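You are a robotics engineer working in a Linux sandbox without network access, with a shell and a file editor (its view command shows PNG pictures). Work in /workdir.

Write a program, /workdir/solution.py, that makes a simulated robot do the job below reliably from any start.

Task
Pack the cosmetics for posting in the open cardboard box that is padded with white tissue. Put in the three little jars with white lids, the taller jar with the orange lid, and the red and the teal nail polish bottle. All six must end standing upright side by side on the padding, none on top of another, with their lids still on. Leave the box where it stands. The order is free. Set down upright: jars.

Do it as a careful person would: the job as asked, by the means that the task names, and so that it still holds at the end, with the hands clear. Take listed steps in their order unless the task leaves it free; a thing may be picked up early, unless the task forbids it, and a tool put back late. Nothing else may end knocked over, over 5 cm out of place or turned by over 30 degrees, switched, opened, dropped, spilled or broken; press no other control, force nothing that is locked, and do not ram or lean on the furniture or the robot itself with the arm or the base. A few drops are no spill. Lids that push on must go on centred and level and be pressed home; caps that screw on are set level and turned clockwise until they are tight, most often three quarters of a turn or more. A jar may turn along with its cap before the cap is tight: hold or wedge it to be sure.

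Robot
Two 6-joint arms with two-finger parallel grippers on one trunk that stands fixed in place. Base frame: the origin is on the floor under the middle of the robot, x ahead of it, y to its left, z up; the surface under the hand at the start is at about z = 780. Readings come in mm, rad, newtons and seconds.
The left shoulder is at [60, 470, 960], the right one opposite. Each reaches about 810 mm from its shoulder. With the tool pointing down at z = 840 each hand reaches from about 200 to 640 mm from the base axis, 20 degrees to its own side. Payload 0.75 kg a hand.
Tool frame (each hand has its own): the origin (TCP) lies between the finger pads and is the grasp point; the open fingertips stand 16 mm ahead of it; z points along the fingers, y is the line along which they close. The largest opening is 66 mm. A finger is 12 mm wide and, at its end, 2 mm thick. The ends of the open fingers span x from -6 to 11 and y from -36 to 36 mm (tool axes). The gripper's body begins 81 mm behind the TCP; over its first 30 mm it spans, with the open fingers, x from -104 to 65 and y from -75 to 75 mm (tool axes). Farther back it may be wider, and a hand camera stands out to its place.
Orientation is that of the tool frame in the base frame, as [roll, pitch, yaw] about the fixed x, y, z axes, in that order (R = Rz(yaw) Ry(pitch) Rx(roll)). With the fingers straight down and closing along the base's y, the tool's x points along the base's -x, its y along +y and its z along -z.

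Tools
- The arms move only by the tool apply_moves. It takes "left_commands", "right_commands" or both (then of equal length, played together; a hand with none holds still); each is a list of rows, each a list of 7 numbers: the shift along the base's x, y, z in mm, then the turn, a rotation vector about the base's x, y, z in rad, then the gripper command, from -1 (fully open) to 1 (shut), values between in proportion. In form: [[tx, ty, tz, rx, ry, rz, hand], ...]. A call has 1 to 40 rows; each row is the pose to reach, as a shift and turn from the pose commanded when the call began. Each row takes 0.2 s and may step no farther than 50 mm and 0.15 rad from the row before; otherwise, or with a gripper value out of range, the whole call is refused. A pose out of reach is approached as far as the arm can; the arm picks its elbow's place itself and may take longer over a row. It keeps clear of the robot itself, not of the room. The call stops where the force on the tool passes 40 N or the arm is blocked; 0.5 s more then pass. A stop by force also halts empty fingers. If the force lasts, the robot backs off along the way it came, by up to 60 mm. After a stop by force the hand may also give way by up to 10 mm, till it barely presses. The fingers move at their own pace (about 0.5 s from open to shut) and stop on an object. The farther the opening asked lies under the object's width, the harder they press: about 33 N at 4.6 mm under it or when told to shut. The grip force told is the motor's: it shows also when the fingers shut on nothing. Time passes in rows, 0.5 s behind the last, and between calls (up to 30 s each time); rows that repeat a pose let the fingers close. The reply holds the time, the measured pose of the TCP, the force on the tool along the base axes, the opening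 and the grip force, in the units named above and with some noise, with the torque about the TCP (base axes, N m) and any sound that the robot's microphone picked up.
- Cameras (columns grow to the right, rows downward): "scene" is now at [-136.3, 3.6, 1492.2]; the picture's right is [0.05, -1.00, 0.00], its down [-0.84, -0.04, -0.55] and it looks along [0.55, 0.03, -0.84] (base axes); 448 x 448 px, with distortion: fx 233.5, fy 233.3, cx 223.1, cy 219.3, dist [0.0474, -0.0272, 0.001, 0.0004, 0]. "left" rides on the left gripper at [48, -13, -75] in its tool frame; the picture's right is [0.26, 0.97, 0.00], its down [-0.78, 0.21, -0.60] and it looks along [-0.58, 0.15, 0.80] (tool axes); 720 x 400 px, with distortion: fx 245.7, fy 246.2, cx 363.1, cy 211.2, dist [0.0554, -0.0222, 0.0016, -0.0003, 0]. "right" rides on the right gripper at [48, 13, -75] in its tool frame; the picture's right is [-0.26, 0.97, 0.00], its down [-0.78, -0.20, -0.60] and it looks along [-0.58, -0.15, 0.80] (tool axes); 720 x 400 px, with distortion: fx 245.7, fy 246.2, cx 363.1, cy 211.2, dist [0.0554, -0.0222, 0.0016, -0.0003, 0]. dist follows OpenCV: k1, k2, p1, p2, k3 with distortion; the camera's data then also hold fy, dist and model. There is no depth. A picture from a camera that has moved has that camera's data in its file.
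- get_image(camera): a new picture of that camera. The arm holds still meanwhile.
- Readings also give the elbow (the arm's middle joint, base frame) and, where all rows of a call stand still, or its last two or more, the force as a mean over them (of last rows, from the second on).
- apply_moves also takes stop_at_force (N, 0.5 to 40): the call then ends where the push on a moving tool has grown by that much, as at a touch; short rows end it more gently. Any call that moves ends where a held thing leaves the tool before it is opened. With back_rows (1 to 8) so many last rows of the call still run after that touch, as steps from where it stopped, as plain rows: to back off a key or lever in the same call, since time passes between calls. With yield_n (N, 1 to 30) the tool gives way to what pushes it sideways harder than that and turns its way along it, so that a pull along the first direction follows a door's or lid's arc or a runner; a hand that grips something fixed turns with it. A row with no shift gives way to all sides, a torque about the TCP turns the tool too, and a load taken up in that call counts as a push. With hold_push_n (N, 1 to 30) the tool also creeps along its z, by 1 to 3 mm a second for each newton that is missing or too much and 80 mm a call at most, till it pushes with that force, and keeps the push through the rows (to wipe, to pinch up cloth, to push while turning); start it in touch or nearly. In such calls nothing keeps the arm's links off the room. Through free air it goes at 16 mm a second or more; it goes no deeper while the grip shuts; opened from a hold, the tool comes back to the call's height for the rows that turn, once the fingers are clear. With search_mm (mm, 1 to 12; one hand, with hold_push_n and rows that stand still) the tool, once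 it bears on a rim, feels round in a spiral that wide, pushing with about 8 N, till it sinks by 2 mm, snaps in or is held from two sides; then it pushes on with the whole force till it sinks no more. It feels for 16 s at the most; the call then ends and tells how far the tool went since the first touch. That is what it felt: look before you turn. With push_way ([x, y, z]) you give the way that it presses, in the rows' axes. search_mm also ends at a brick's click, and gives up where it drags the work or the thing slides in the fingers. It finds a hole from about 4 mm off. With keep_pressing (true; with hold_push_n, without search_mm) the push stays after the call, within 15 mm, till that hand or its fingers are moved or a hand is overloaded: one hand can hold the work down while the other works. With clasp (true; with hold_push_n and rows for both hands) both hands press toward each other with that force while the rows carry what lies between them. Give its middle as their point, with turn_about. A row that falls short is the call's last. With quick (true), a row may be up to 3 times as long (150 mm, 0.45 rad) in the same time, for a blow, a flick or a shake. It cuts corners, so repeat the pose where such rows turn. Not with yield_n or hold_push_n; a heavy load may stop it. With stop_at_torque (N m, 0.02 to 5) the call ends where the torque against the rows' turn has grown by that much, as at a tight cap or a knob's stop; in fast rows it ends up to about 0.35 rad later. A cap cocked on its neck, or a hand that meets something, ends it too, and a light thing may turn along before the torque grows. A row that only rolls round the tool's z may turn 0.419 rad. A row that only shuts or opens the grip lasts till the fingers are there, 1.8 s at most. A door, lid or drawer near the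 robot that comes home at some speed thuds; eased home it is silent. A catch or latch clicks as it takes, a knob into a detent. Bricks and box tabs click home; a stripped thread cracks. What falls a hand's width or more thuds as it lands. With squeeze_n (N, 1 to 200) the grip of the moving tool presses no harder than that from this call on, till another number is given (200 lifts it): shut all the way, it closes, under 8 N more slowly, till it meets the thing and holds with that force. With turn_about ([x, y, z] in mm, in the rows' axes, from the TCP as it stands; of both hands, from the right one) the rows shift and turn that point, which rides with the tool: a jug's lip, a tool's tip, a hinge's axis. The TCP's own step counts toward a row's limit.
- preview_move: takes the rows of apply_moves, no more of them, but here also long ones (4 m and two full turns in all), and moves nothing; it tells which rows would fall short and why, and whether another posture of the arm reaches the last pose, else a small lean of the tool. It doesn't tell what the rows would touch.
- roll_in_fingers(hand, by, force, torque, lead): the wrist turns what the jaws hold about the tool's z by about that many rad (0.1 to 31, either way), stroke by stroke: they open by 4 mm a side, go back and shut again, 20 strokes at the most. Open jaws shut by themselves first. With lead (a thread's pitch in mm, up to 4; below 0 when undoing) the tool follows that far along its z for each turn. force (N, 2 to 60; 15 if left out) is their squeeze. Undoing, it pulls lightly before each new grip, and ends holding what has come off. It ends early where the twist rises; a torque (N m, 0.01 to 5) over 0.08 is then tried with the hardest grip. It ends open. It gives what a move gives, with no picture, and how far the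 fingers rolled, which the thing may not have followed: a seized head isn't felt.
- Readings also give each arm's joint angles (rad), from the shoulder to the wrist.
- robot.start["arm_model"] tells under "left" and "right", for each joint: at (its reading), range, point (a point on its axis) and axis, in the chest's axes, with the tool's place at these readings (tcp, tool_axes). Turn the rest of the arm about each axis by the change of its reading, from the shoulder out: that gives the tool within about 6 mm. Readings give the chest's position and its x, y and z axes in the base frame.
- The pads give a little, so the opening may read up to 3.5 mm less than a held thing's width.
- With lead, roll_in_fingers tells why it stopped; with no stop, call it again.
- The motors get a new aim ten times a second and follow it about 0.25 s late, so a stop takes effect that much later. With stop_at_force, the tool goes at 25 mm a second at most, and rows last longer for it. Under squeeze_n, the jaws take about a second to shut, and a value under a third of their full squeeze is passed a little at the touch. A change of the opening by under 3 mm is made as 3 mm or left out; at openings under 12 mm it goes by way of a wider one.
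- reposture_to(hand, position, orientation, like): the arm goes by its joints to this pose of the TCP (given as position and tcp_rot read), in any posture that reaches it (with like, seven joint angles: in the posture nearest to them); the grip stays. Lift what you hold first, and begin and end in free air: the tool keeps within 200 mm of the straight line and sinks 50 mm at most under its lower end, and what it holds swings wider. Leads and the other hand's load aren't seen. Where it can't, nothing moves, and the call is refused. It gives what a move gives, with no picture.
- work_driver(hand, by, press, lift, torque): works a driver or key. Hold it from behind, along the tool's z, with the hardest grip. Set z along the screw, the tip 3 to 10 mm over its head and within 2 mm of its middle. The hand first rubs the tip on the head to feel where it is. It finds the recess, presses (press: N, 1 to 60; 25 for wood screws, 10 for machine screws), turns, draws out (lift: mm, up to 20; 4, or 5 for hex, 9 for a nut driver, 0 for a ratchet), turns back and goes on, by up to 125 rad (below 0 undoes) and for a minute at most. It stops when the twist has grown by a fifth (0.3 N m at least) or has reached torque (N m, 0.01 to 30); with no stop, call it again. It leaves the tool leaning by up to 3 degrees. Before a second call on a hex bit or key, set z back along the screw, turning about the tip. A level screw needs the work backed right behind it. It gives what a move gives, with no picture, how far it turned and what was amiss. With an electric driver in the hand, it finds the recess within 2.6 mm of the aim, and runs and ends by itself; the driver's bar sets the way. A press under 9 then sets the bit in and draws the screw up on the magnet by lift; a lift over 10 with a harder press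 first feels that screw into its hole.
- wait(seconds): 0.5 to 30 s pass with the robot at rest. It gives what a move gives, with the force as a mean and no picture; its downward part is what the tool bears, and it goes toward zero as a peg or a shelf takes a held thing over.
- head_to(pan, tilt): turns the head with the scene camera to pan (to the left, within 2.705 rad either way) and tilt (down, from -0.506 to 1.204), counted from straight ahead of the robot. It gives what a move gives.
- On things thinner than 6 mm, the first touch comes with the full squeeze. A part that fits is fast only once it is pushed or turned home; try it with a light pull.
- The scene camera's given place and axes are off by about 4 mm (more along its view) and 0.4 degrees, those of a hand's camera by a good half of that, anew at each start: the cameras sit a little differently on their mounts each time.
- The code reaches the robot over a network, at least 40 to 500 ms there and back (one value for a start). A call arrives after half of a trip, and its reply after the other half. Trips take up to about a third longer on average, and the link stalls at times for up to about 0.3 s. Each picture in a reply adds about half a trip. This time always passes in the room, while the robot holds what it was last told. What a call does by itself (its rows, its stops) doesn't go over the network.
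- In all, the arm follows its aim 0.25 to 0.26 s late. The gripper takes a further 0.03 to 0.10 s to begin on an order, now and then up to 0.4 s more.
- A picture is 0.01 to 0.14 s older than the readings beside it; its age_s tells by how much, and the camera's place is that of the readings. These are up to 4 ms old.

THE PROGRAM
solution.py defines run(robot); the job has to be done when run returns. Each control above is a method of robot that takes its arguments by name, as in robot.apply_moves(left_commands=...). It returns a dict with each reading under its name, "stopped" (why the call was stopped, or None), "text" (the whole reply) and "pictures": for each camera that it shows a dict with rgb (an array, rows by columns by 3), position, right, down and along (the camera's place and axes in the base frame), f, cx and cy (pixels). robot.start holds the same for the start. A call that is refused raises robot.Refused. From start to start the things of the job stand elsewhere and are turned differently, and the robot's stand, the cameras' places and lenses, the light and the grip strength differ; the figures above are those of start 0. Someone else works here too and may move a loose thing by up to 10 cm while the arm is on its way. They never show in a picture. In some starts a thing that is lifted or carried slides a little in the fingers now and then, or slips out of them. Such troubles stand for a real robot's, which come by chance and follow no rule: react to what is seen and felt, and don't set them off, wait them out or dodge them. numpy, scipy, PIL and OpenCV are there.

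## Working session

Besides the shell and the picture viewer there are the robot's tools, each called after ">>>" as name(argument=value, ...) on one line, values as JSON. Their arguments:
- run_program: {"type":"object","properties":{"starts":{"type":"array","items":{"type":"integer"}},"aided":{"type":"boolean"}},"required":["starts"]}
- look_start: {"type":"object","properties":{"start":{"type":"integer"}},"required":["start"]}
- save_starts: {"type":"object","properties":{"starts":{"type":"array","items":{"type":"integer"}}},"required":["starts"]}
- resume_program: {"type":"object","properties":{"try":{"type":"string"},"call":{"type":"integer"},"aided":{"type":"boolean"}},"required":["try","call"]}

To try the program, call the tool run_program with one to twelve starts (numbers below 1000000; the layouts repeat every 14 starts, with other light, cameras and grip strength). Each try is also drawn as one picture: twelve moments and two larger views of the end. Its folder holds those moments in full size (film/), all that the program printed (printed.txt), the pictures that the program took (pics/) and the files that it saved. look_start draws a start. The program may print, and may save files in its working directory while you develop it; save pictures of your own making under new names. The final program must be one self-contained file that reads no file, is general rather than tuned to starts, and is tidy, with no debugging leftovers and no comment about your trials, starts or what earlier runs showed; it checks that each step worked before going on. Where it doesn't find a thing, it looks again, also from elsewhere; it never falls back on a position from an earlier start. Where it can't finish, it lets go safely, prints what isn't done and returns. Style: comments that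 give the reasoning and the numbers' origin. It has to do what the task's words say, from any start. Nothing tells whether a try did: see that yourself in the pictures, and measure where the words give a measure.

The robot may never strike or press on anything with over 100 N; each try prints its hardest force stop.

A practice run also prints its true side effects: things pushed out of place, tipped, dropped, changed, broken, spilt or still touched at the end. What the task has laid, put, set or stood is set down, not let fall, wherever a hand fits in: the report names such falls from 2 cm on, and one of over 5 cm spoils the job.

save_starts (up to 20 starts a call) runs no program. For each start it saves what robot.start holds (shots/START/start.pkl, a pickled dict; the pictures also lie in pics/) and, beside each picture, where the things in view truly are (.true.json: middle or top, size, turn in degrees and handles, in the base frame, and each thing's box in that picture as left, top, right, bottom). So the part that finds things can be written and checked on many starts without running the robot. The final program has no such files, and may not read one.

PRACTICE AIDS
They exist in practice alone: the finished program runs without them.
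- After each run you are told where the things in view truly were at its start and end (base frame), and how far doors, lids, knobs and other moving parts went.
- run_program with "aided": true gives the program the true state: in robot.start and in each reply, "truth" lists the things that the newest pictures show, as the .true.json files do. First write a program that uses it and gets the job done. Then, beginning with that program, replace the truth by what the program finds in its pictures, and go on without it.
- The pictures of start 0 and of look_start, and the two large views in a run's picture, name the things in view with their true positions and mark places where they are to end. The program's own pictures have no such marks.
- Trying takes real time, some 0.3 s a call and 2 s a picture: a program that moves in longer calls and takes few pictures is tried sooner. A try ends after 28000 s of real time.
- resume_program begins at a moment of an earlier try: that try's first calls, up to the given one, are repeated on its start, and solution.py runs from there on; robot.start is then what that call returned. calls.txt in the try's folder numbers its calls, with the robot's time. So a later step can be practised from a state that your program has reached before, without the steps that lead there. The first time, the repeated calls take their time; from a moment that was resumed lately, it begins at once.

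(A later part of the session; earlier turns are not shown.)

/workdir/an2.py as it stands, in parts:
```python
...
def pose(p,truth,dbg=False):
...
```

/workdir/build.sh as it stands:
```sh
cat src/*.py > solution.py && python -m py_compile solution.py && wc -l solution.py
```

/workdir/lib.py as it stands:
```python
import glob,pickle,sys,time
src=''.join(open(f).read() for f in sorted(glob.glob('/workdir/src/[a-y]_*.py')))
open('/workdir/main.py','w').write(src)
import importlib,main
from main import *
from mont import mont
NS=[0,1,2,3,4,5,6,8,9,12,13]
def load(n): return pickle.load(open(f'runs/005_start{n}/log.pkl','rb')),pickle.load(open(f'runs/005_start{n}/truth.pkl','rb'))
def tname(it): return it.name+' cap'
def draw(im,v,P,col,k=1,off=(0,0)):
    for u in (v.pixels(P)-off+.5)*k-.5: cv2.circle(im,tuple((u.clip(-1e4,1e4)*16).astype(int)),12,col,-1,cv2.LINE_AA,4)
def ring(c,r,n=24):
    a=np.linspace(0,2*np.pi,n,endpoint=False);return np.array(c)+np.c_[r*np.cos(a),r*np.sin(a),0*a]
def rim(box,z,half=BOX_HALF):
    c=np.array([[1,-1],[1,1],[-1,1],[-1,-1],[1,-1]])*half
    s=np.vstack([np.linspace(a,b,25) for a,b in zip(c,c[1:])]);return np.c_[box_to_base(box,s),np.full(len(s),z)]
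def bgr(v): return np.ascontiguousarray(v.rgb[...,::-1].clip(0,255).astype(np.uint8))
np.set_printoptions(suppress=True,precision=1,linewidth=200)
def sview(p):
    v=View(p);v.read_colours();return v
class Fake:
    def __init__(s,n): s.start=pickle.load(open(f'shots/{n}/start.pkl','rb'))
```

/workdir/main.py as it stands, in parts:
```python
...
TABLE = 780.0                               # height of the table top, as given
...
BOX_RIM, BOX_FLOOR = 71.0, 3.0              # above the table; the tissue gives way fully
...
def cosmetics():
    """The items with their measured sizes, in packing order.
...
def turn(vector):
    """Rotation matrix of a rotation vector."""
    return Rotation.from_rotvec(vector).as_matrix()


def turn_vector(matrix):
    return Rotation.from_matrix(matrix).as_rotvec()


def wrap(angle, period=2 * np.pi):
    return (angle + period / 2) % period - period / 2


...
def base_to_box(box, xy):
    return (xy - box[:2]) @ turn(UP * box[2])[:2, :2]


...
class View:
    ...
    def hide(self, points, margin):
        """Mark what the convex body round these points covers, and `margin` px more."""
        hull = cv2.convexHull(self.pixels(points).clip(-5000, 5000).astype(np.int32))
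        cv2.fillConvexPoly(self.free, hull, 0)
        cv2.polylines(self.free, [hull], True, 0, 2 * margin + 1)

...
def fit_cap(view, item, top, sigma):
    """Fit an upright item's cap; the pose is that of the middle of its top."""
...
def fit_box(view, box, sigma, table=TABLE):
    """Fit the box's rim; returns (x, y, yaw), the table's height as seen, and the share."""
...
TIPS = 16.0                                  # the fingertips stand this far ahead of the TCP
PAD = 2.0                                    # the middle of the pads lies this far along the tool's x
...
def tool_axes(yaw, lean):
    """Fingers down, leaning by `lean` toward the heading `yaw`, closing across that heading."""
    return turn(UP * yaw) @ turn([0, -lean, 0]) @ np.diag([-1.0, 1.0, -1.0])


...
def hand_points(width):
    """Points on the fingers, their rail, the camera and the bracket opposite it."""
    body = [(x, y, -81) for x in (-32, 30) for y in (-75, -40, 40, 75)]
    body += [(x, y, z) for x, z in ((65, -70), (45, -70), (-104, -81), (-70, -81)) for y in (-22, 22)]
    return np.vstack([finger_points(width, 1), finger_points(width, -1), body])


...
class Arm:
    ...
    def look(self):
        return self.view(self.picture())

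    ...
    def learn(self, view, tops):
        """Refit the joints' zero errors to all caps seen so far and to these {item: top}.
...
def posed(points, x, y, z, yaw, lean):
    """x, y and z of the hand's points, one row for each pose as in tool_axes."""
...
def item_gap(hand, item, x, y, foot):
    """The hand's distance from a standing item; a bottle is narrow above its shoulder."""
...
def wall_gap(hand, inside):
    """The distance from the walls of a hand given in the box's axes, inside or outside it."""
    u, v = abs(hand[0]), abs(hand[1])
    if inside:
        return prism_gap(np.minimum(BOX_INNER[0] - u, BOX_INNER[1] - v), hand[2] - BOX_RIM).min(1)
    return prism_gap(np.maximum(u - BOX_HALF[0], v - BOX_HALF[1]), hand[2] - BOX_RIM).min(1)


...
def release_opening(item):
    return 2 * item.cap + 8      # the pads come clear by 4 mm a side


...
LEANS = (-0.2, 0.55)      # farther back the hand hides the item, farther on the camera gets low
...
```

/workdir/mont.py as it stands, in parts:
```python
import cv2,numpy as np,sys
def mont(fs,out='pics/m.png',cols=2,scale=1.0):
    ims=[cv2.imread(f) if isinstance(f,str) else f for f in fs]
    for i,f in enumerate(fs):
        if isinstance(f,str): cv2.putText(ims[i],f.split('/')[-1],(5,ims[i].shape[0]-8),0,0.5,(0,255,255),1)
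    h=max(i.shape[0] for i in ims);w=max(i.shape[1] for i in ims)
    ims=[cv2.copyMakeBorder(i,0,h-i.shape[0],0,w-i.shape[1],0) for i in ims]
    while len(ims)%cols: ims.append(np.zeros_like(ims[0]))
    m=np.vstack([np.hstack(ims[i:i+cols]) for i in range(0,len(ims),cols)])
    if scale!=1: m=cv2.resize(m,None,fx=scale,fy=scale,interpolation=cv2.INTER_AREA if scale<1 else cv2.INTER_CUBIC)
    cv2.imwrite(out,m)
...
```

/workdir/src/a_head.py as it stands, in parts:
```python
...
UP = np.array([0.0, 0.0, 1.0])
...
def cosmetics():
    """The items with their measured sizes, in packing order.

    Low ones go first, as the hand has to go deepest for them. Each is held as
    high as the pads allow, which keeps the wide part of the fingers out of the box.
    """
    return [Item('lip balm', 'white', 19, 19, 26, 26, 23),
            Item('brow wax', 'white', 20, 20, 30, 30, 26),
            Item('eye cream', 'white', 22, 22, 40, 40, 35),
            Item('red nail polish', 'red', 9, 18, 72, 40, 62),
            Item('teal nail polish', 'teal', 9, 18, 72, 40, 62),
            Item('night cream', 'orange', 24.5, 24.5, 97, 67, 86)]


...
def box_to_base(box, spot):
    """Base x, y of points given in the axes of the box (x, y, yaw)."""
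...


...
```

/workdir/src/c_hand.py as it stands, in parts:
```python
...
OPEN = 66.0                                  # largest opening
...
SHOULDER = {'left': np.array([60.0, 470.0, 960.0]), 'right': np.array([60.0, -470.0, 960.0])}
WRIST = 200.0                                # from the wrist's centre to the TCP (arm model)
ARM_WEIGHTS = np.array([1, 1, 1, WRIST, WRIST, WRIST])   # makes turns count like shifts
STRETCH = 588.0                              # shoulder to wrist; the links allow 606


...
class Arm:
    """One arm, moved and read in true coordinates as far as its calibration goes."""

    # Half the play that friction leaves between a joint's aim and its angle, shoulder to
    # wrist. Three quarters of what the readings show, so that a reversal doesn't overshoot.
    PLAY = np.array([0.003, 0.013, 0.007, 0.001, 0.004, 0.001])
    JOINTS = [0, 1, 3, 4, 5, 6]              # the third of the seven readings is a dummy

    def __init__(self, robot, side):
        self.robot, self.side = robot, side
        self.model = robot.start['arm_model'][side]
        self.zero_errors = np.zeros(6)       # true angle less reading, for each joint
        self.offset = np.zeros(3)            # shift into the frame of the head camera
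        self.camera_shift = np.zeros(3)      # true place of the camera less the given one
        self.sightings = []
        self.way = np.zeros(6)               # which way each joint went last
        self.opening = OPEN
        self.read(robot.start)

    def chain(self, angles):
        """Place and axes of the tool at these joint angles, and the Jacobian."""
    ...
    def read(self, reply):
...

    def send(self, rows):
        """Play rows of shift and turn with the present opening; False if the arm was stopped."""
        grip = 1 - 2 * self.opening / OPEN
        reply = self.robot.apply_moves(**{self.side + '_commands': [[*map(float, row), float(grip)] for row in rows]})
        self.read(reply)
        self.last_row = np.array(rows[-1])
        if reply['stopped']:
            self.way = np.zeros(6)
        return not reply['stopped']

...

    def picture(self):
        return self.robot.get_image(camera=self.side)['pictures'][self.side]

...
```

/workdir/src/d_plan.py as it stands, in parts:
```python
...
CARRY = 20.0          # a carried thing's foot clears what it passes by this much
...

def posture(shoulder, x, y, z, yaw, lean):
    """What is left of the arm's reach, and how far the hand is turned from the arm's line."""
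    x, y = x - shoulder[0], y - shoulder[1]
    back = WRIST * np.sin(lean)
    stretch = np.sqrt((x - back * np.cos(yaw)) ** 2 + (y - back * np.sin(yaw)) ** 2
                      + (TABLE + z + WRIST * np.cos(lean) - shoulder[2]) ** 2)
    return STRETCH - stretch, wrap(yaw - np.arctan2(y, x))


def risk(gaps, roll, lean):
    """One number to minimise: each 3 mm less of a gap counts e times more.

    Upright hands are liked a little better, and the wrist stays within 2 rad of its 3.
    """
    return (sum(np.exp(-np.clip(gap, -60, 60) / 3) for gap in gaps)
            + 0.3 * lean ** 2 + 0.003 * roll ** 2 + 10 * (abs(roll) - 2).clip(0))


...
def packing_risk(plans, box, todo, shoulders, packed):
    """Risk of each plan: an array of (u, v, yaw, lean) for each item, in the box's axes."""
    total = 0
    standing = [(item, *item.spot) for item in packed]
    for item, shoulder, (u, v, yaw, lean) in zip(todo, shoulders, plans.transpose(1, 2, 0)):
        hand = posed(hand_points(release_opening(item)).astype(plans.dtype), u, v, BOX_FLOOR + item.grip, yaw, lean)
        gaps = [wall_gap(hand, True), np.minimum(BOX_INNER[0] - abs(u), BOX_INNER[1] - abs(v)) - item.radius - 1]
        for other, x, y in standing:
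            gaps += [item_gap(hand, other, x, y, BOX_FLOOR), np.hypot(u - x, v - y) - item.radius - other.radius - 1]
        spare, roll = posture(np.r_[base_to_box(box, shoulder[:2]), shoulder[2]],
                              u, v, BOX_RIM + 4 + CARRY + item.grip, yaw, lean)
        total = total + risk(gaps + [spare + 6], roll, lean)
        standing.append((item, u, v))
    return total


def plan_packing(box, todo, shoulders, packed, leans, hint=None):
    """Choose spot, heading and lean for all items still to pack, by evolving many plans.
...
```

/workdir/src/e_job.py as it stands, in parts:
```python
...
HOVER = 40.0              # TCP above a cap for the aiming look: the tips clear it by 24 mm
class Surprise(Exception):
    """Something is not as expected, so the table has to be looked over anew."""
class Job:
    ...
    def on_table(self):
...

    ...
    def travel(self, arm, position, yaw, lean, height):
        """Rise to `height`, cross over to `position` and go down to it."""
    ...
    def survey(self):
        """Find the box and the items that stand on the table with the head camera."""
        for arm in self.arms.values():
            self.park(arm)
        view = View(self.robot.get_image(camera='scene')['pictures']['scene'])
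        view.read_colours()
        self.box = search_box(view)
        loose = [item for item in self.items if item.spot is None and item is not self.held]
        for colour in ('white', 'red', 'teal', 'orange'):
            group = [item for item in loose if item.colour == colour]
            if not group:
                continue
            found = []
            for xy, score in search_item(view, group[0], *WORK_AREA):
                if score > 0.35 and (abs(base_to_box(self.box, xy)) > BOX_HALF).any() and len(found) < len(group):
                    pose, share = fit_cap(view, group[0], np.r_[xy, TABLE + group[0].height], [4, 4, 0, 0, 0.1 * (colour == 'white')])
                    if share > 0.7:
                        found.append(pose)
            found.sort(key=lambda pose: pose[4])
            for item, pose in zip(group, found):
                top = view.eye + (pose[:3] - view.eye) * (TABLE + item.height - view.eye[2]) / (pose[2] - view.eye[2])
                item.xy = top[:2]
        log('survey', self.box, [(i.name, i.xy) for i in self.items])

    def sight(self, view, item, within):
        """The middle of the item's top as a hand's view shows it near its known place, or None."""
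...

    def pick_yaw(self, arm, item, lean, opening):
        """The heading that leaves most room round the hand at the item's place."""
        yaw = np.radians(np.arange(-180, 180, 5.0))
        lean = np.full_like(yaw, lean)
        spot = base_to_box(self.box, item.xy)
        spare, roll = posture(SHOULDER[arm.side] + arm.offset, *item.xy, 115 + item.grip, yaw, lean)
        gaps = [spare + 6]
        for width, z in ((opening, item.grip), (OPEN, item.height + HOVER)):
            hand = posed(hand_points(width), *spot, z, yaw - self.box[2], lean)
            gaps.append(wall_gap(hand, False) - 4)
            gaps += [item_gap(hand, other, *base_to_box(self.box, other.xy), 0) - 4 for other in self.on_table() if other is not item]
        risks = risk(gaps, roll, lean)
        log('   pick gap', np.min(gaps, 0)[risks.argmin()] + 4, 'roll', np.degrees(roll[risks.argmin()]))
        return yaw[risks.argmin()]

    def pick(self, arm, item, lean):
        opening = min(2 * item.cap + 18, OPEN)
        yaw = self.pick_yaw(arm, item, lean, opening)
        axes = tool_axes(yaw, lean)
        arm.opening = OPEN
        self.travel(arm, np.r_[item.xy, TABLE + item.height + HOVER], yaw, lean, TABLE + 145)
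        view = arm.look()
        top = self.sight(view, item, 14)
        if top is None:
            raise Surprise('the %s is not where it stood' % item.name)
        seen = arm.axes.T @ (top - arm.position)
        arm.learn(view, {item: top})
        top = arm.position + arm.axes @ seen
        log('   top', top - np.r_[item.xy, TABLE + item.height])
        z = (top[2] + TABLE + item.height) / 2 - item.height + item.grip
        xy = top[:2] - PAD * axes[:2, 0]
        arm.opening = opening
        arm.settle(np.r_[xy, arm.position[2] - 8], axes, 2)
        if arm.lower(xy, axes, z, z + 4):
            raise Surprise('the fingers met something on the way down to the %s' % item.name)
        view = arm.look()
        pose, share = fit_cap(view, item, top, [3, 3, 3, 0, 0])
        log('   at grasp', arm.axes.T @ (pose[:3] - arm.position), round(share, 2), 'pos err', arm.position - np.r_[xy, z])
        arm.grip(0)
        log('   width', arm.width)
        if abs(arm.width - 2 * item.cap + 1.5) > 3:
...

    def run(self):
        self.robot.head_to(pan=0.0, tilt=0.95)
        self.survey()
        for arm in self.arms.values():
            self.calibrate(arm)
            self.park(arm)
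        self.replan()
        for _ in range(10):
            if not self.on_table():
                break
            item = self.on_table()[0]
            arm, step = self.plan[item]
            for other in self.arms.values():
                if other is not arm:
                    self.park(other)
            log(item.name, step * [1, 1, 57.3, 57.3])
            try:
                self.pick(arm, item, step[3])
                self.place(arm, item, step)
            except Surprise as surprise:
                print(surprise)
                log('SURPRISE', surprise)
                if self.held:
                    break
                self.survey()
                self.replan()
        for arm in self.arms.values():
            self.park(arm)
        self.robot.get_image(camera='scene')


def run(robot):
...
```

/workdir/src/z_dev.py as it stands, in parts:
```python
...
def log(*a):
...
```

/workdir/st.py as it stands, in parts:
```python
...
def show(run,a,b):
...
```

```bash
cd /workdir && cat > sp2.py <<'E'
import pickle,sys,cv2,glob
from mont import mont
ims=[]
for a in sys.argv[1:]:
    if '_' in a: st,C=pickle.load(open(glob.glob(f'runs/*{a}')[-1]+'/calls.pkl','rb'));nm=a;continue
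    i=int(a)-1
    while C[i][0]!='get_image': i-=1
    cam=C[i][1]['camera'];im=C[i][2]['pictures'][cam]['rgb'][...,::-1].copy()
    im=cv2.resize(im[140:270,107:341],(540,300),interpolation=cv2.INTER_CUBIC) if cam=='scene' else im[:300,90:630].copy()
    cv2.putText(im,f'{nm} {i+1} {cam}',(5,290),0,.6,(0,255,255),1);ims.append(im)
mont(ims,cols=3)
E
python sp2.py 008_start10 194 199 008_start8 151 156 008_start6 32 36; python st.py 008_start6 31 36 008_start10 194 199 008_start8 151 156
```

```text
-- 008_start6
31 get_image {'camera': 'left'}
32 l 3 cmd [0. 0. 0.] got [-0.1  0.3 -0.2] z 795.2 dq [-2  2  2  1  0 -2] F [ 4 -2  2] w 34.3 dt 1.9 
33 l 1 cmd [ 7.5 -6.7 25.8] got [-0.2 -0.5  8.6] z 803.8 dq [   0  -26   -7 -113   16  124] F [-2 -1 -8] w 34.3 dt 0.9 
34 l 4 cmd [ 1.  -0.7 88.3] got [ 3.6 -3.  90. ] z 893.8 dq [   4 -241  -74 -552  190  601] F [ -1   1 -10] w 34.3 dt 1.6 
35 l 13 cmd [  48.9 -294.4  -16.6] got [  53.  -293.4  -11.6] z 882.2 dq [  550   951 -1579 -1092   658  2040] F [-13  29  -2] w 34.3 dt 3.4 
36 get_image {'camera': 'left'}
-- 008_start10
194 get_image {'camera': 'right'}
195 r 3 cmd [0. 0. 0.] got [-0.1  0.  -0.5] z 867.4 dq [  2   1   0 -16  -2  17] F [-1 -3  5] w 46.9 dt 2.5 
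196 r 1 cmd [ 4.4  4.6 23.9] got [-0.4 -0.5 10.4] z 877.8 dq [  0 -35 -14  16  52 -10] F [  1   0 -14] w 46.9 dt 1.2 
197 r 4 cmd [-3.3  1.3 85.7] got [-1.6  3.9 84. ] z 961.8 dq [   3 -199 -161   66  360  -72] F [  2   0 -12] w 47.2 dt 1.8 
198 r 15 cmd [ 65.7 346.3 -13. ] got [ 68.2 346.2 -11.2] z 950.6 dq [  364  1116 -1525  -140   447   295] F [-12 -26  -6] w 47.2 dt 3.9 
199 get_image {'camera': 'right'}
-- 008_start8
151 r 3 cmd [0. 0. 0.] got [-0.3 -0.1 -0.4] z 840.5 dq [ 0  0  1  0 -2  2] F [ 0 -2  5] w 16.7 dt 2.4 
152 r 1 cmd [ 5.   4.9 24.7] got [-1.1 -1.1  8.2] z 848.7 dq [  2 -20  -8  -2  35   4] F [ -1  -1 -11] w 16.7 dt 1.1 
153 r 5 cmd [ -0.5  -2.1 109.9] got [  3.4   2.7 108.5] z 957.2 dq [   2 -171 -191  -17  363   31] F [  1   0 -11] w 17.3 dt 2.0 
154 r 20 cmd [ 51.8 165.9 -10.7] got [ 52.3 164.5  -0.7] z 956.5 dq [ 207  562 -832 -150  304 1791] F [-12 -21  -7] w 16.9 dt 5.0 
155 r 1 cmd [  1.9  -1.1 -11.3] got [  0.2   2.  -24.8] z 931.7 dq [  -7    4   78   19 -103    7] F [12 20  1] w 16.9 dt 1.1 
156 get_image {'camera': 'right'}
```

View /workdir/pics/m.png

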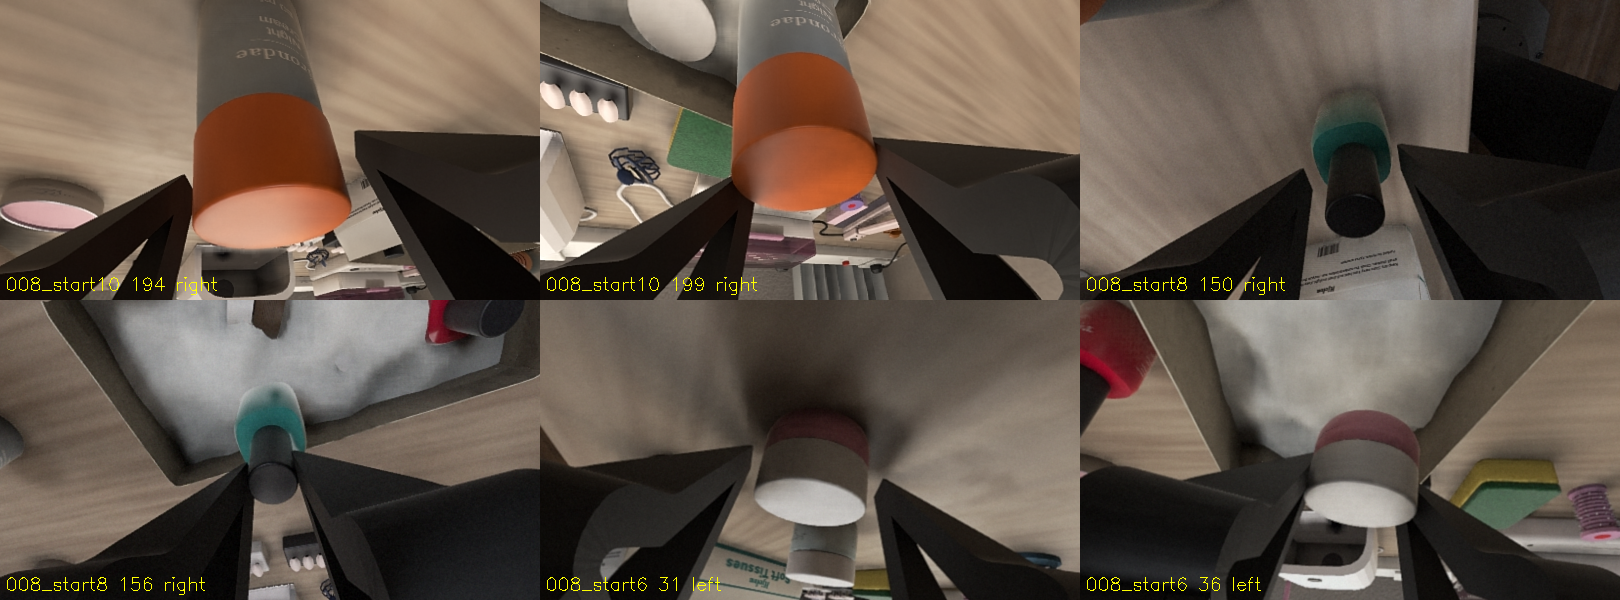

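```bash
cd /workdir && cat > moved.py <<'E'
import pickle,glob,sys,numpy as np
for d in sorted(glob.glob(f'runs/{sys.argv[1]}_start*')):
    st,C=pickle.load(open(d+'/calls.pkl','rb'));pos={};out=[]
    for i,o in enumerate([st]+[c[2] for c in C]):
        for t in o.get('truth',[]):
            if 'centre' in t and not t['name'].endswith('cap'):
                key=(t['name'],);c=np.array(t['centre'])
                if t['name'] in('nail tip stand','hair roller'): continue
                if key in pos and np.linalg.norm(c-pos[key])>4 and abs(c[2]-pos[key][2])<1.5: out.append(f"{i} {t['name']} {pos[key]}->{c}")
                pos[key]=c
    print(d[5:],' | '.join(out)[:600])
E
python moved.py 008;python moved.py 007
```

```text
008_start0 102 eye cream jar [401. 240. 894.]->[418. 144. 895.] | 139 red nail polish bottle [ 400. -116.  929.]->[393. -18. 929.]
008_start1 106 eye cream jar [335. -21. 802.]->[337. -25. 801.] | 197 night cream jar [ 301. -249.  916.]->[240.  -1. 915.]
008_start10 31 lip balm jar [302. 258. 888.]->[348. 126. 887.] | 90 eye cream jar [406.  49. 892.]->[411.  49. 892.] | 126 red nail polish bottle [ 352. -167.  925.]->[394. -57. 926.] | 161 teal nail polish bottle [ 262. -169.  926.]->[355. -27. 925.]
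008_start2 100 eye cream jar [400. 239. 895.]->[422. 152. 895.] | 141 red nail polish bottle [297.  89. 905.]->[297.  99. 905.] | 153 red nail polish bottle [294.  96. 812.]->[296. 100. 812.] | 213 night cream jar [348. 103. 890.]->[344. 101. 889.]
008_start4 139 red nail polish bottle [ 355. -120.  926.]->[306.   7. 926.] | 173 teal nail polish bottle [ 260. -120.  809.]->[ 264. -119.  809.]
008_start5 207 night cream jar [ 303. -247.  917.]->[255. -46. 916.]
008_start6 68 brow wax jar [310. 140. 793.]->[313. 143. 793.] | 102 eye cream jar [400. 140. 798.]->[403. 143. 798.] | 105 eye cream jar [403. 143. 893.]->[348. -86. 893.] | 114 brow wax jar [314. -52. 796.]->[304. -38. 796.]
008_start7 105 eye cream jar [353. 192. 894.]->[365. 104. 895.]
008_start8 31 lip balm jar [350. 209. 887.]->[356. 111. 887.] | 59 brow wax jar [311. 138. 890.]->[321. -32. 890.] | 167 teal nail polish bottle [365. -54. 812.]->[362. -57. 812.]
008_start9 31 lip balm jar [351. 211. 889.]->[318. -11. 888.] | 222 night cream jar [ 351. -300.  915.]->[337. -57. 915.]
007_start3 32 lip balm jar [300. 259. 885.]->[288.  21. 885.] | 44 lip balm jar [278.  10. 795.]->[283.   9. 794.] | 65 brow wax jar [263. 187. 890.]->[297.  82. 889.] | 100 eye cream jar [356. 189. 895.]->[331.  47. 894.]
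```

```bash
cd /workdir && sed -n 1,32p runs/008_start6/log.txt | cut -c1-200; python st.py 008_start6 19 32;  python - <<'E'
import pickle
st,C=pickle.load(open('runs/008_start6/calls.pkl','rb'))
print(C[29][2]['left_joint angles'],[t for t in C[30][2]['truth'] if 'lip' in t['name']])
E
```

```text
[4] survey [372.3 -75.4   2.8] [('lip balm', ([344., 213.])), ('brow wax', ([304.6, 143.5])), ('eye cream', ([393.8, 144.1])), ('red nail polish', ([ 396.5, -211.3])), ('teal nail polish', ([ 307.8, -
[6]    sight lip balm [18.7 -6.5 -7.1] 1.00
[6]    sight brow wax [ 18.3  -7.  -12.2] 1.00
[6]    sight eye cream [17.7 -7.4 -4.8] 1.00
[8]    sight lip balm [-1.3  1.  -0.2] 0.96
[8]    sight brow wax [-1.6  0.5 -3.9] 1.00
[8]    sight eye cream [-0.9  0.  -1. ] 1.00
[10]    sight lip balm [-0.8 -4.8 -1.5] 1.00
[10]    sight brow wax [-1.1 -7.  -3.9] 1.00
[10]    sight eye cream [ 0.4 -6.7 -3.4] 1.00
[10] calib left [ 0.7 -1.   0.2  1.2  1.1  2.9] [-2.7 10.8  0.1] [[ 2.5 -0.2  0.4] [ 1.9  0.1 -0.5] [ 1.7  0.4  0.4]]
[13]    sight red nail polish [  6.9 -25.4  -2.3] 0.79
[13]    sight teal nail polish [  5.5 -26.1   4.2] 1.00
[13]    sight night cream [  8.9 -28.5  -4.2] 0.94
[15]    sight red nail polish [ 2.3  3.4 -1.8] 0.92
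[15]    sight teal nail polish [-0.1  3.5 -1.5] 1.00
[15]    sight night cream [1.7 2.1 2.5] 1.00
[17]    sight red nail polish [ 4.3  3.4 -3.6] 1.00
[17]    sight night cream [ 1.9  0.1 -2.4] 1.00
[17] calib right [-0.2 -0.6  0.2  2.8 -2.1 -0.2] [-6.9  1.6  0.4] [[ 2.7  2.2 -0.8] [ 1.8  2.3 -1.1] [ 1.8  2.6 -1.4]]
[18] plan 2.25 [[ -21.5   -0.6  179.9   31.5] [  75.6   -0.9  181.8    9.3] [  31.5   23.1  111.8   23. ] [ -60.2   28.6  -87.8    2.6] [  24.2  -26.1  -95.3   11.9] [ -76.4  -19.4 -230.7  -11.5]]
[18] lip balm [-21.5  -0.6 179.9  31.5]
[18]    pick gap 29.66 roll -26.96
[21]    sight lip balm [-1.5  0.3 -2. ] 1.00
[21]    top [-1.4 -0.3 -1.2]
[31]    at grasp [ 1.2 -0.9 -3.8] 1.00 pos err [ 0.8 -0.5  0.5]
[32]    width 34.30
[36]    in hand [-0.6  2.6  1.3] 0.90 width 34.30
[36]    box [-1.4 -4.5 -3.9  1.4] 0.70
[51]    touch True [ 0.7 -0.5  3.4]
[52]    opened [ 0.2 -1.   3.5]
[53]    up [ 0.5 -0.3 12.2]
-- 008_start6
19 l 17 cmd [  44.8 -168.5 -150.4] got [  42.  -164.7 -142.5] z 919.9 dq [  174   291   296   606  -958 -1447] F [-10   8   1] w 66.0 dt 6.9 
20 l 4 cmd [ -5.9   3.9 -84.1] got [ -2.3  -1.5 -78.3] z 841.6 dq [  18  184  100  340 -241 -382] F [3 0 5] w 66.0 dt 1.5 
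21 get_image {'camera': 'left'}
22 l 1 cmd [ 1.8  2.2 -8.1] got [  0.5   2.7 -10.8] z 830.8 dq [-11  29   7  77 -11 -89] F [2 1 4] w 56.1 dt 2.0 
23 l 1 cmd [ 4.3 -9.4 16.3] got [-0.7 -1.2  0.7] z 831.5 dq [ 2  0 -4 -3  9  4] F [-1  1 -8] w 56.1 dt 0.9 
24 l 1 cmd [ 2.1 -0.7  2.1] got [-0.2 -1.6 -0.2] z 831.3 dq [  9   0  -3 -30 -10  40] F [ 1  2 -8] w 56.1 dt 1.0 
25 l 1 cmd [-3.8  4.9 -1.7] got [2.  0.6 2.5] z 833.8 dq [ -6  -5   2  17   0 -25] F [10 -9 -7] w 56.1 dt 1.0 
26 l 1 cmd [ -4.5   0.9 -21. ] got [-1.6 -0.1 -7. ] z 826.8 dq [  6  17  10  70 -21 -73] F [3 0 6] w 56.1 dt 0.9 
27 l 1 cmd [ 6.2 -0.9 -7.6] got [  0.9   0.  -11.3] z 815.5 dq [ -2  37  -9  42  -7 -38] F [-9  6  6] w 56.1 dt 1.0 
28 l 1 cmd [ -6.6   4.3 -14.7] got [ -2.9   1.9 -11.8] z 803.7 dq [   0   30   21  154  -23 -168] F [ 2 -1  4] w 56.1 dt 1.0 
29 l 1 cmd [ 6.2 -4.2 -1.4] got [ 1.4 -0.3 -5.3] z 798.4 dq [  0  21 -10  -7   0   9] F [-8  6  6] w 56.1 dt 1.0 
30 l 1 cmd [-5.5  2.9 -6.7] got [ 0.4 -1.  -3. ] z 795.4 dq [ -2  10   0  70   0 -77] F [ 1 -2  4] w 56.1 dt 0.9 
31 get_image {'camera': 'left'}
32 l 3 cmd [0. 0. 0.] got [-0.1  0.3 -0.2] z 795.2 dq [-2  2  2  1  0 -2] F [ 4 -2  2] w 34.3 dt 1.9 
[0.588, 0.321, 0.0, 2.283, 1.292, 0.302, -1.899] [{'name': 'lip balm jar', 'centre': [350.0, 210.0, 791.0], 'size': [37.0, 37.0, 22.0], 'yaw': -90.0, 'tilt': 0, 'foot_top_z': [780.0, 802.0]}, {'name': 'lip balm cap', 'centre': [350.0, 210.0, 799.0], 'size': [38.0, 38.0, 14.0], 'yaw': -90.0, 'tilt': 0, 'foot_top_z': [792.0, 806.0]}]
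```

```bash
cd /workdir && python - <<'E'
import re
s=open('src/c_hand.py').read()
a=s.index("    # Half the play that friction");b=s.index("    JOINTS =")
s=s[:a]+'''    # Friction holds each joint until its aim is this far off, shoulder to wrist: half of
    # what the joint readings lose at each reversal. At the shoulder that is a centimetre.
    PLAY = np.array([0.002, 0.019, 0.006, 0.0005, 0.003, 0.0005])
'''+s[b:]
s=s.replace("        self.way = np.zeros(6)               # which way each joint went last\n","        self.slack = np.zeros(6)             # each joint's aim less its angle\n")
a=s.index("    def send(self, rows):");b=s.index("    def picture(self):")
s=s[:a]+'''    def play(self, path):
        """Send a list of (angles, slack) as rows, with the present opening; False if stopped."""
        before = self.angles
        poses = [self.chain(angles + slack)[:2] for angles, slack in [(before, self.slack), *path]]
        grip = 1 - 2 * self.opening / OPEN
        for first in range(0, len(path), 40):
            (origin, axes), *rest = poses[first:first + 41]
            rows = [np.r_[position - origin, turn_vector(turned @ axes.T), grip].tolist() for position, turned in rest]
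            reply = self.robot.apply_moves(**{self.side + '_commands': rows})
            self.read(reply)
            if reply['stopped']:
                self.slack = np.zeros(6)
                return False
        # A joint that moved is at the end of its play; one that stuck has built up a push.
        angles, slack = path[-1]
        self.slack = np.where(abs(self.angles - before) > 0.003, slack.clip(-self.PLAY, self.PLAY),
                              (slack + angles - self.angles).clip(-self.PLAY - 0.04, self.PLAY + 0.04))
        return True

    def reach_for(self, angles, position, axes):
        """Joint angles near the given ones that bring the chain to this pose."""
        for _ in range(2):
            tcp, turned, jacobian = self.chain(angles + self.zero_errors)
            lack = np.r_[position - tcp, turn_vector(axes @ turned.T)] * ARM_WEIGHTS
            jacobian = jacobian * ARM_WEIGHTS[:, None]
            # The slight damping only tells where the arm is stretched or the wrist straight.
            angles = angles + np.linalg.solve(jacobian.T @ jacobian + 30 * np.eye(6), jacobian.T @ lack)
            angles[2] = max(angles[2], 0.5)          # the elbow is straight at 0.2
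        return angles

    def move(self, position, axes):
        """Go straight to a pose; False if the arm was stopped.

        The rows ask for what the readings still lack, and each joint that reverses is
        sent through its play at once. Without that the tool strays by up to 20 mm.
        """
        shift, rotation = position - self.position, turn_vector(axes @ self.axes.T)
        # Under half of what a row may do, which leaves room for the play and carries gently.
        count = int(max(np.linalg.norm(shift) / 20, np.linalg.norm(rotation) / 0.07)) + 1
        origin, turned, _ = self.chain(self.angles + self.zero_errors)
        angles, slack, path = self.angles, self.slack, []
        for part in np.arange(1, count + 1) / count:
            after = self.reach_for(angles, origin + part * shift, turn(part * rotation) @ turned)
            way = np.sign(after - angles) * (abs(after - angles) > 0.0007)
            wanted = np.where(way * slack < self.PLAY * abs(way), way * self.PLAY, slack)
            if not path and abs(wanted - slack).max() > 0.02:
                path += [(angles, (slack + wanted) / 2), (angles, wanted)]
            angles, slack = after, wanted
            path.append((angles, slack))
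        # After a longer way the soft joints need about half a second more to come to rest.
        return self.play(path + path[-1:] * (3 if count > 2 else 0))

    def lower(self, xy, axes, z, fine_below):
        """Go straight down to `z` or to a touch; True at a touch.

        The force readings are blurred by friction, but a touch is plain in the height,
        which stops following. The soft joints press 0.5 to 1.4 N for each mm that it
        lacks. Where no touch is due, more must be lacking than the play can explain.
        """
        lack, straightening = 0.0, 3
        while self.position[2] > z + 1:
            height = self.position[2]
            step = min(np.clip(height - fine_below, 4, 4 if lack else 12), max(height - z, 2))
            if straightening and np.linalg.norm(xy - self.position[:2]) > 2.5 and height > fine_below:
                step, straightening = 4, straightening - 1
            if not self.move(np.r_[xy, height - step], axes):
                return True
            gone = height - self.position[2]
            lack = 0.0 if gone > 0.6 * step else lack + step - gone
            if lack > (7 if height < fine_below else 15):
                return True
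        return False

    def grip(self, opening):
        """Take any push back, so that the hand won't drop, and set the fingers."""
        slack = self.slack.clip(-self.PLAY / 2, self.PLAY / 2)
        if abs(slack - self.slack).max() > self.PLAY[1] / 2 + 0.002:
            self.play([(self.angles, (slack + self.slack) / 2), (self.angles, slack)])
        self.opening = min(opening, OPEN)
        self.play([(self.angles, self.slack)] * 3)           # the fingers take up to a second

'''+s[b:]
open('src/c_hand.py','w').write(s)

s=open('src/d_plan.py').read()
a=s.index("def posture(");b=s.index("def risk(")
s=s[:a]+'''def posture(shoulder, x, y, heights, yaw, lean):
    """How well the arm suits a hand that goes between two heights.

    Returns what is left of the reach at the top and of the wrist's bend at the bottom,
    both rated as gaps, and how far the hand is turned from the arm's line.
    """
    back = WRIST * np.sin(lean)
    x, y = x - shoulder[0] - back * np.cos(yaw), y - shoulder[1] - back * np.sin(yaw)
    out, roll = np.hypot(x, y), wrap(yaw - np.arctan2(y, x))
    low, high = (TABLE + z + WRIST * np.cos(lean) - shoulder[2] for z in heights)
    # Upper arm and forearm are alike, so the forearm dips by half the elbow's bend.
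    forearm = np.arctan2(low, out) - np.arccos(np.minimum(np.hypot(out, low) / LINKS, 1))
    # With the wrist straight, its two rolling joints would swing wildly.
    bend = np.sin(forearm) * np.sin(lean) * np.cos(roll) + np.cos(forearm) * np.cos(lean)
    return [LINKS - 12 - np.hypot(out, high), 60 * (bend - 0.2)], roll


'''+s[b:]
s=s.replace('''        spare, roll = posture(np.r_[base_to_box(box, shoulder[:2]), shoulder[2]],
                              u, v, BOX_RIM + 4 + CARRY + item.grip, yaw, lean)
        total = total + risk(gaps + [spare + 6], roll, lean)''','''        heights = np.array([BOX_FLOOR, BOX_RIM + 4 + CARRY]) + item.grip
        spares, roll = posture(np.r_[base_to_box(box, shoulder[:2]), shoulder[2]], u, v, heights, yaw, lean)
        total = total + risk(gaps + spares, roll, lean)''')
open('src/d_plan.py','w').write(s)
s=open('src/c_hand.py').read()
s=s.replace("STRETCH = 588.0                              # shoulder to wrist; the links allow 606\n","LINKS = 606.0                                # upper arm and forearm together (arm model)\n")
open('src/c_hand.py','w').write(s)
E
cat > t9.py <<'E'
from lib import *
from multiprocessing import Pool
L=[(396,67,-106),(315,-2,-169),(372,128,-175),(307,22,80),(275,82,-91),(298,19,-117),(371,-83,-19),(367,30,-86),(338,-26,95),(348,-31,106),(380,15,-96),(301,-5,-113),(308,10,89),(346,48,-125)]
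def f(a):
    n,g=a;box=np.array(L[n],float);box[2]=np.radians(box[2]);it=cosmetics();it[5].grip=g
    sh=[SHOULDER['left']]*3+[SHOULDER['right']]*3
    p,r=plan_packing(box,it,sh,[],[LEANS]*6);return round(r,2),np.degrees(p[:,3]).round().astype(int).tolist()
if __name__=='__main__':
    G=(86,78,72)
    with Pool(8) as P: R=P.map(f,[(n,g) for n in range(14) for g in G])
    for n in range(14): print(n,R[n*3:n*3+3])
E
nproc; OMP_NUM_THREADS=1 python t9.py
```

```text
2
0 [(0.85, [11, -11, -1, 14, 26, 7]), (0.9, [-11, 11, -5, 4, 27, 13]), (0.92, [12, -11, -9, 24, 17, 5])]
1 [(0.46, [-8, -10, 8, 17, 2, -4]), (0.5, [-2, 12, -9, -3, 12, -4]), (0.52, [-11, 11, -4, 18, 2, -1])]
2 [(1.26, [11, -11, -4, 20, 31, 32]), (1.27, [-10, 12, 14, 24, 31, 26]), (1.31, [11, -11, -7, 32, 26, 30])]
3 [(0.52, [11, -9, -2, 1, 0, 24]), (0.63, [-11, -8, -7, 17, 3, 21]), (0.56, [11, -11, 6, 0, 23, 3])]
4 [(0.65, [-10, -11, 8, -1, 4, 32]), (0.72, [11, -11, 3, 3, -1, 8]), (0.7, [11, -10, -3, 3, 5, 9])]
5 [(0.53, [-10, -8, 13, 8, 3, 21]), (0.56, [-9, 10, -10, -3, 0, 22]), (0.54, [11, -11, 13, 21, -3, 1])]
6 [(1.89, [15, 5, 25, 2, 11, 8]), (2.03, [15, 4, 25, 12, 5, 10]), (2.04, [8, 18, 23, -2, 5, -4])]
7 [(0.62, [-11, -10, 9, 32, -2, 2]), (0.65, [9, 11, -5, 0, 31, 0]), (0.77, [-10, 11, -2, -2, 8, 6])]
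8 [(0.51, [-11, -7, 18, 0, 0, 11]), (0.56, [-10, 14, -7, 14, -3, 1]), (0.62, [-11, -7, 18, 3, -5, 11])]
9 [(0.65, [-9, 15, -9, 9, -11, -1]), (0.67, [-9, 10, 20, -1, -3, 2]), (0.67, [-8, 16, -9, 5, -3, 1])]
10 [(0.7, [12, 13, -8, 16, 31, 3]), (0.63, [-8, 12, -2, 31, -2, 7]), (0.65, [11, -3, -3, 32, -3, 8])]
11 [(0.48, [9, 11, -5, 15, 5, 8]), (0.54, [11, -9, 9, 16, -1, 11]), (0.51, [10, 11, -6, 15, 3, 7])]
12 [(0.52, [10, -8, -11, 6, 18, 5]), (0.52, [11, -8, -8, 21, -1, -5]), (0.59, [11, -10, -11, 6, 20, 3])]
13 [(0.73, [10, -10, 4, 0, -1, -11]), (0.78, [-9, 10, 15, 1, 15, -1]), (0.68, [9, -10, -9, -2, 32, 1])]
```

```bash
cd /workdir && cp src/e_job.py exp/e_job_v1.py && sed -i "s/24.5, 24.5, 97, 67, 86)/24.5, 24.5, 97, 67, 72)/" src/a_head.py && python - <<'E'
s=open('src/e_job.py').read()
a=s.index("    def pick_yaw(");b=s.index("    def run(self):")
s=s[:a]+'''    def pick_yaw(self, arm, item, lean, opening):
        """The heading that leaves most room round the hand at the item's place."""
        yaw = np.radians(np.arange(-180, 180, 5.0))
        lean = np.full_like(yaw, lean)
        spot = base_to_box(self.box, item.xy)
        gaps, roll = posture(SHOULDER[arm.side] + arm.offset, *item.xy, (item.grip, 100 + item.grip), yaw, lean)
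        for width, z in ((opening, item.grip), (OPEN, item.height + HOVER)):
            hand = posed(hand_points(width), *spot, z, yaw - self.box[2], lean)
            gaps.append(wall_gap(hand, False) - 4)
            gaps += [item_gap(hand, other, *base_to_box(self.box, other.xy), 0) - 4 for other in self.on_table() if other is not item]
        risks = risk(gaps, roll, lean)
        log('   pick gap', np.min(gaps, 0)[risks.argmin()], 'roll', np.degrees(roll[risks.argmin()]))
        return yaw[risks.argmin()]

    def pick(self, arm, item, lean):
        opening = min(2 * item.cap + 18, OPEN)
        yaw = self.pick_yaw(arm, item, lean, opening)
        axes = tool_axes(yaw, lean)
        arm.opening = OPEN
        self.travel(arm, np.r_[item.xy, TABLE + item.height + HOVER], yaw, lean, TABLE + 145)
        view = arm.look()
        top = self.sight(view, item, 14)
        if top is None:
            raise Surprise('the %s is not where it stood' % item.name)
        seen = arm.axes.T @ (top - arm.position)
        arm.learn(view, {item: top})
        top = arm.position + arm.axes @ seen
        log('   top', top - np.r_[item.xy, TABLE + item.height])
        top[2] = (top[2] + TABLE + item.height) / 2
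        target = top + (item.grip - item.height) * UP - PAD * axes[:, 0]
        arm.opening = opening
        if arm.lower(target[:2], axes, target[2], target[2] + 4):
            raise Surprise('the fingers met something on the way down to the %s' % item.name)
        log('   pos err', arm.position - target)
        self.hold = arm.axes.T @ (top - arm.position) * [1, 0, 1]
        arm.grip(0)
        log('   width', arm.width)
        if not -5 < arm.width - 2 * item.cap < 1.5:
            raise Surprise('the fingers did not close on the %s' % item.name)
        self.held, self.home, item.xy = item, item.xy, None

    def held_top(self, arm):
        return arm.position + arm.axes @ self.hold

    def check_hold(self, arm, view):
        """Find how far the held item has slid down in the fingers; False if it doesn't show."""
        item = self.held
        if arm.width < 2 * item.cap - 6:
            raise Surprise('the %s has slipped out' % item.name)
        top = self.held_top(arm)
        fits = [fit_cap(view, item, top - slide * UP, [1.5, 1.5, 3, 0, 0]) for slide in (0, 8, 16, 24)]
        pose, share = max(fits, key=lambda fit: fit[1] - 0.005 * abs(fit[0][2] - top[2]))
        log('   in hand', pose[:3] - top, share, 'width', arm.width, [round(f[1], 2) for f in fits])
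        if share > 0.6 and np.linalg.norm(pose[:3] - top) > 5:
            self.hold = arm.axes.T @ (pose[:3] - arm.position) * [1, 0, 1]
            log('   SLID')
        return share > 0.6

    def over(self, arm, xy, foot, axes):
        """The TCP's place that brings the held item's foot to this point and height."""
        return np.r_[xy, foot + self.held.height] - axes @ self.hold

    def set_down(self, arm, xy, floor, axes):
        """Lower the held item till it stands, and let go of it."""
        item, target = self.held, self.over(arm, xy, floor, axes)
        touch = arm.lower(target[:2], axes, target[2] - 15, target[2] + 9)
        log('   touch', touch, arm.position - target)
        if arm.position[2] > target[2] + 9:
            self.check_hold(arm, arm.look())
        foot = self.held_top(arm) - item.height * UP
        if foot[2] > floor + 12:
            raise Surprise('the %s met something on its way down' % item.name)
        arm.grip(release_opening(item))
        self.held = None
        log('   opened', arm.position - target)
        return foot[:2]

    def withdraw(self, arm, height):
        """Draw the open fingers straight up, the first part with care."""
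        xy, axes = arm.position[:2], arm.axes
        for z in (arm.position[2] + 10, arm.position[2] + 30, height):
            if z > arm.position[2] + 5:
                arm.move(np.r_[xy, z], axes)
                log('   up', arm.position[:2] - xy)

    def place(self, arm, item, step):
        u, v, yaw, lean = step
        yaw += self.box[2]
        axes = tool_axes(yaw, lean)
        low = TABLE + BOX_RIM + 4 + CARRY
        high = max([low] + [TABLE + other.height + CARRY for other in self.on_table() if item.height > 50])
        if not arm.move(self.over(arm, self.home, low, arm.axes), arm.axes):
            raise Surprise('the arm was stopped as it lifted the %s' % item.name)
        self.check_hold(arm, arm.look())
        if TIPS - self.hold[2] < 13:
            raise Surprise('the %s has slid to the fingertips' % item.name)
        self.travel(arm, self.over(arm, box_to_base(self.box, np.array([u, v])), low, axes), yaw, lean, self.over(arm, self.home, high, axes)[2])
        view = arm.look()
        self.check_hold(arm, view)
        top = self.held_top(arm)
        angles = np.linspace(0, 2 * np.pi, 16)
        view.hide(np.array([top + [r * np.cos(a), r * np.sin(a), z] for a in angles for r, z in ((item.cap, 0), (item.radius, -item.cap_low), (item.radius, -item.height))]), 5)
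        box, table, share = fit_box(view, self.box, [5, 5, 3, 0.03, 0])
        log('   box', np.r_[box[:2] - self.box[:2], table - TABLE, np.degrees(box[2] - self.box[2])], round(share, 2))
        if share < 0.6:
            raise Surprise('the box is not where it stood')
        axes = turn(UP * (box[2] - self.box[2])) @ axes
        item.spot = base_to_box(box, self.set_down(arm, box_to_base(box, np.array([u, v])), TABLE + BOX_FLOOR, axes))
        self.withdraw(arm, TABLE + max(BOX_RIM, item.height) + HOVER)

    def recover(self, arm):
        """Put back what the hand holds, and raise it."""
        if self.held and arm.width > 2 * self.held.cap - 6:
            item = self.held
            yaw, lean = np.arctan2(-arm.axes[0, 1], arm.axes[1, 1]), -np.arcsin(arm.axes[2, 0])
            if np.linalg.norm(self.held_top(arm)[:2] - self.home) > 15:
                self.travel(arm, self.over(arm, self.home, TABLE + 100, arm.axes), yaw, lean, self.over(arm, self.home, TABLE + 115, arm.axes)[2])
            item.xy = self.set_down(arm, self.home, TABLE, arm.axes)
        elif self.held or arm.opening == 0:
            arm.grip(OPEN if self.held else arm.width + 10)
            arm.look()
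        self.held = None
        self.withdraw(arm, TABLE + 145)

'''+s[b:]
s=s.replace('''                if self.held:
                    break
''','''                self.recover(arm)
''')
s=s.replace("for _ in range(10):\n            if not self.on_table","for _ in range(12):\n            if not self.on_table")
s=s.replace('''            found = []
''','''            found = []
            for item in group:
                item.xy = None
''')
open('src/e_job.py','w').write(s)
E
sh build.sh
```

```text
935 solution.py
```

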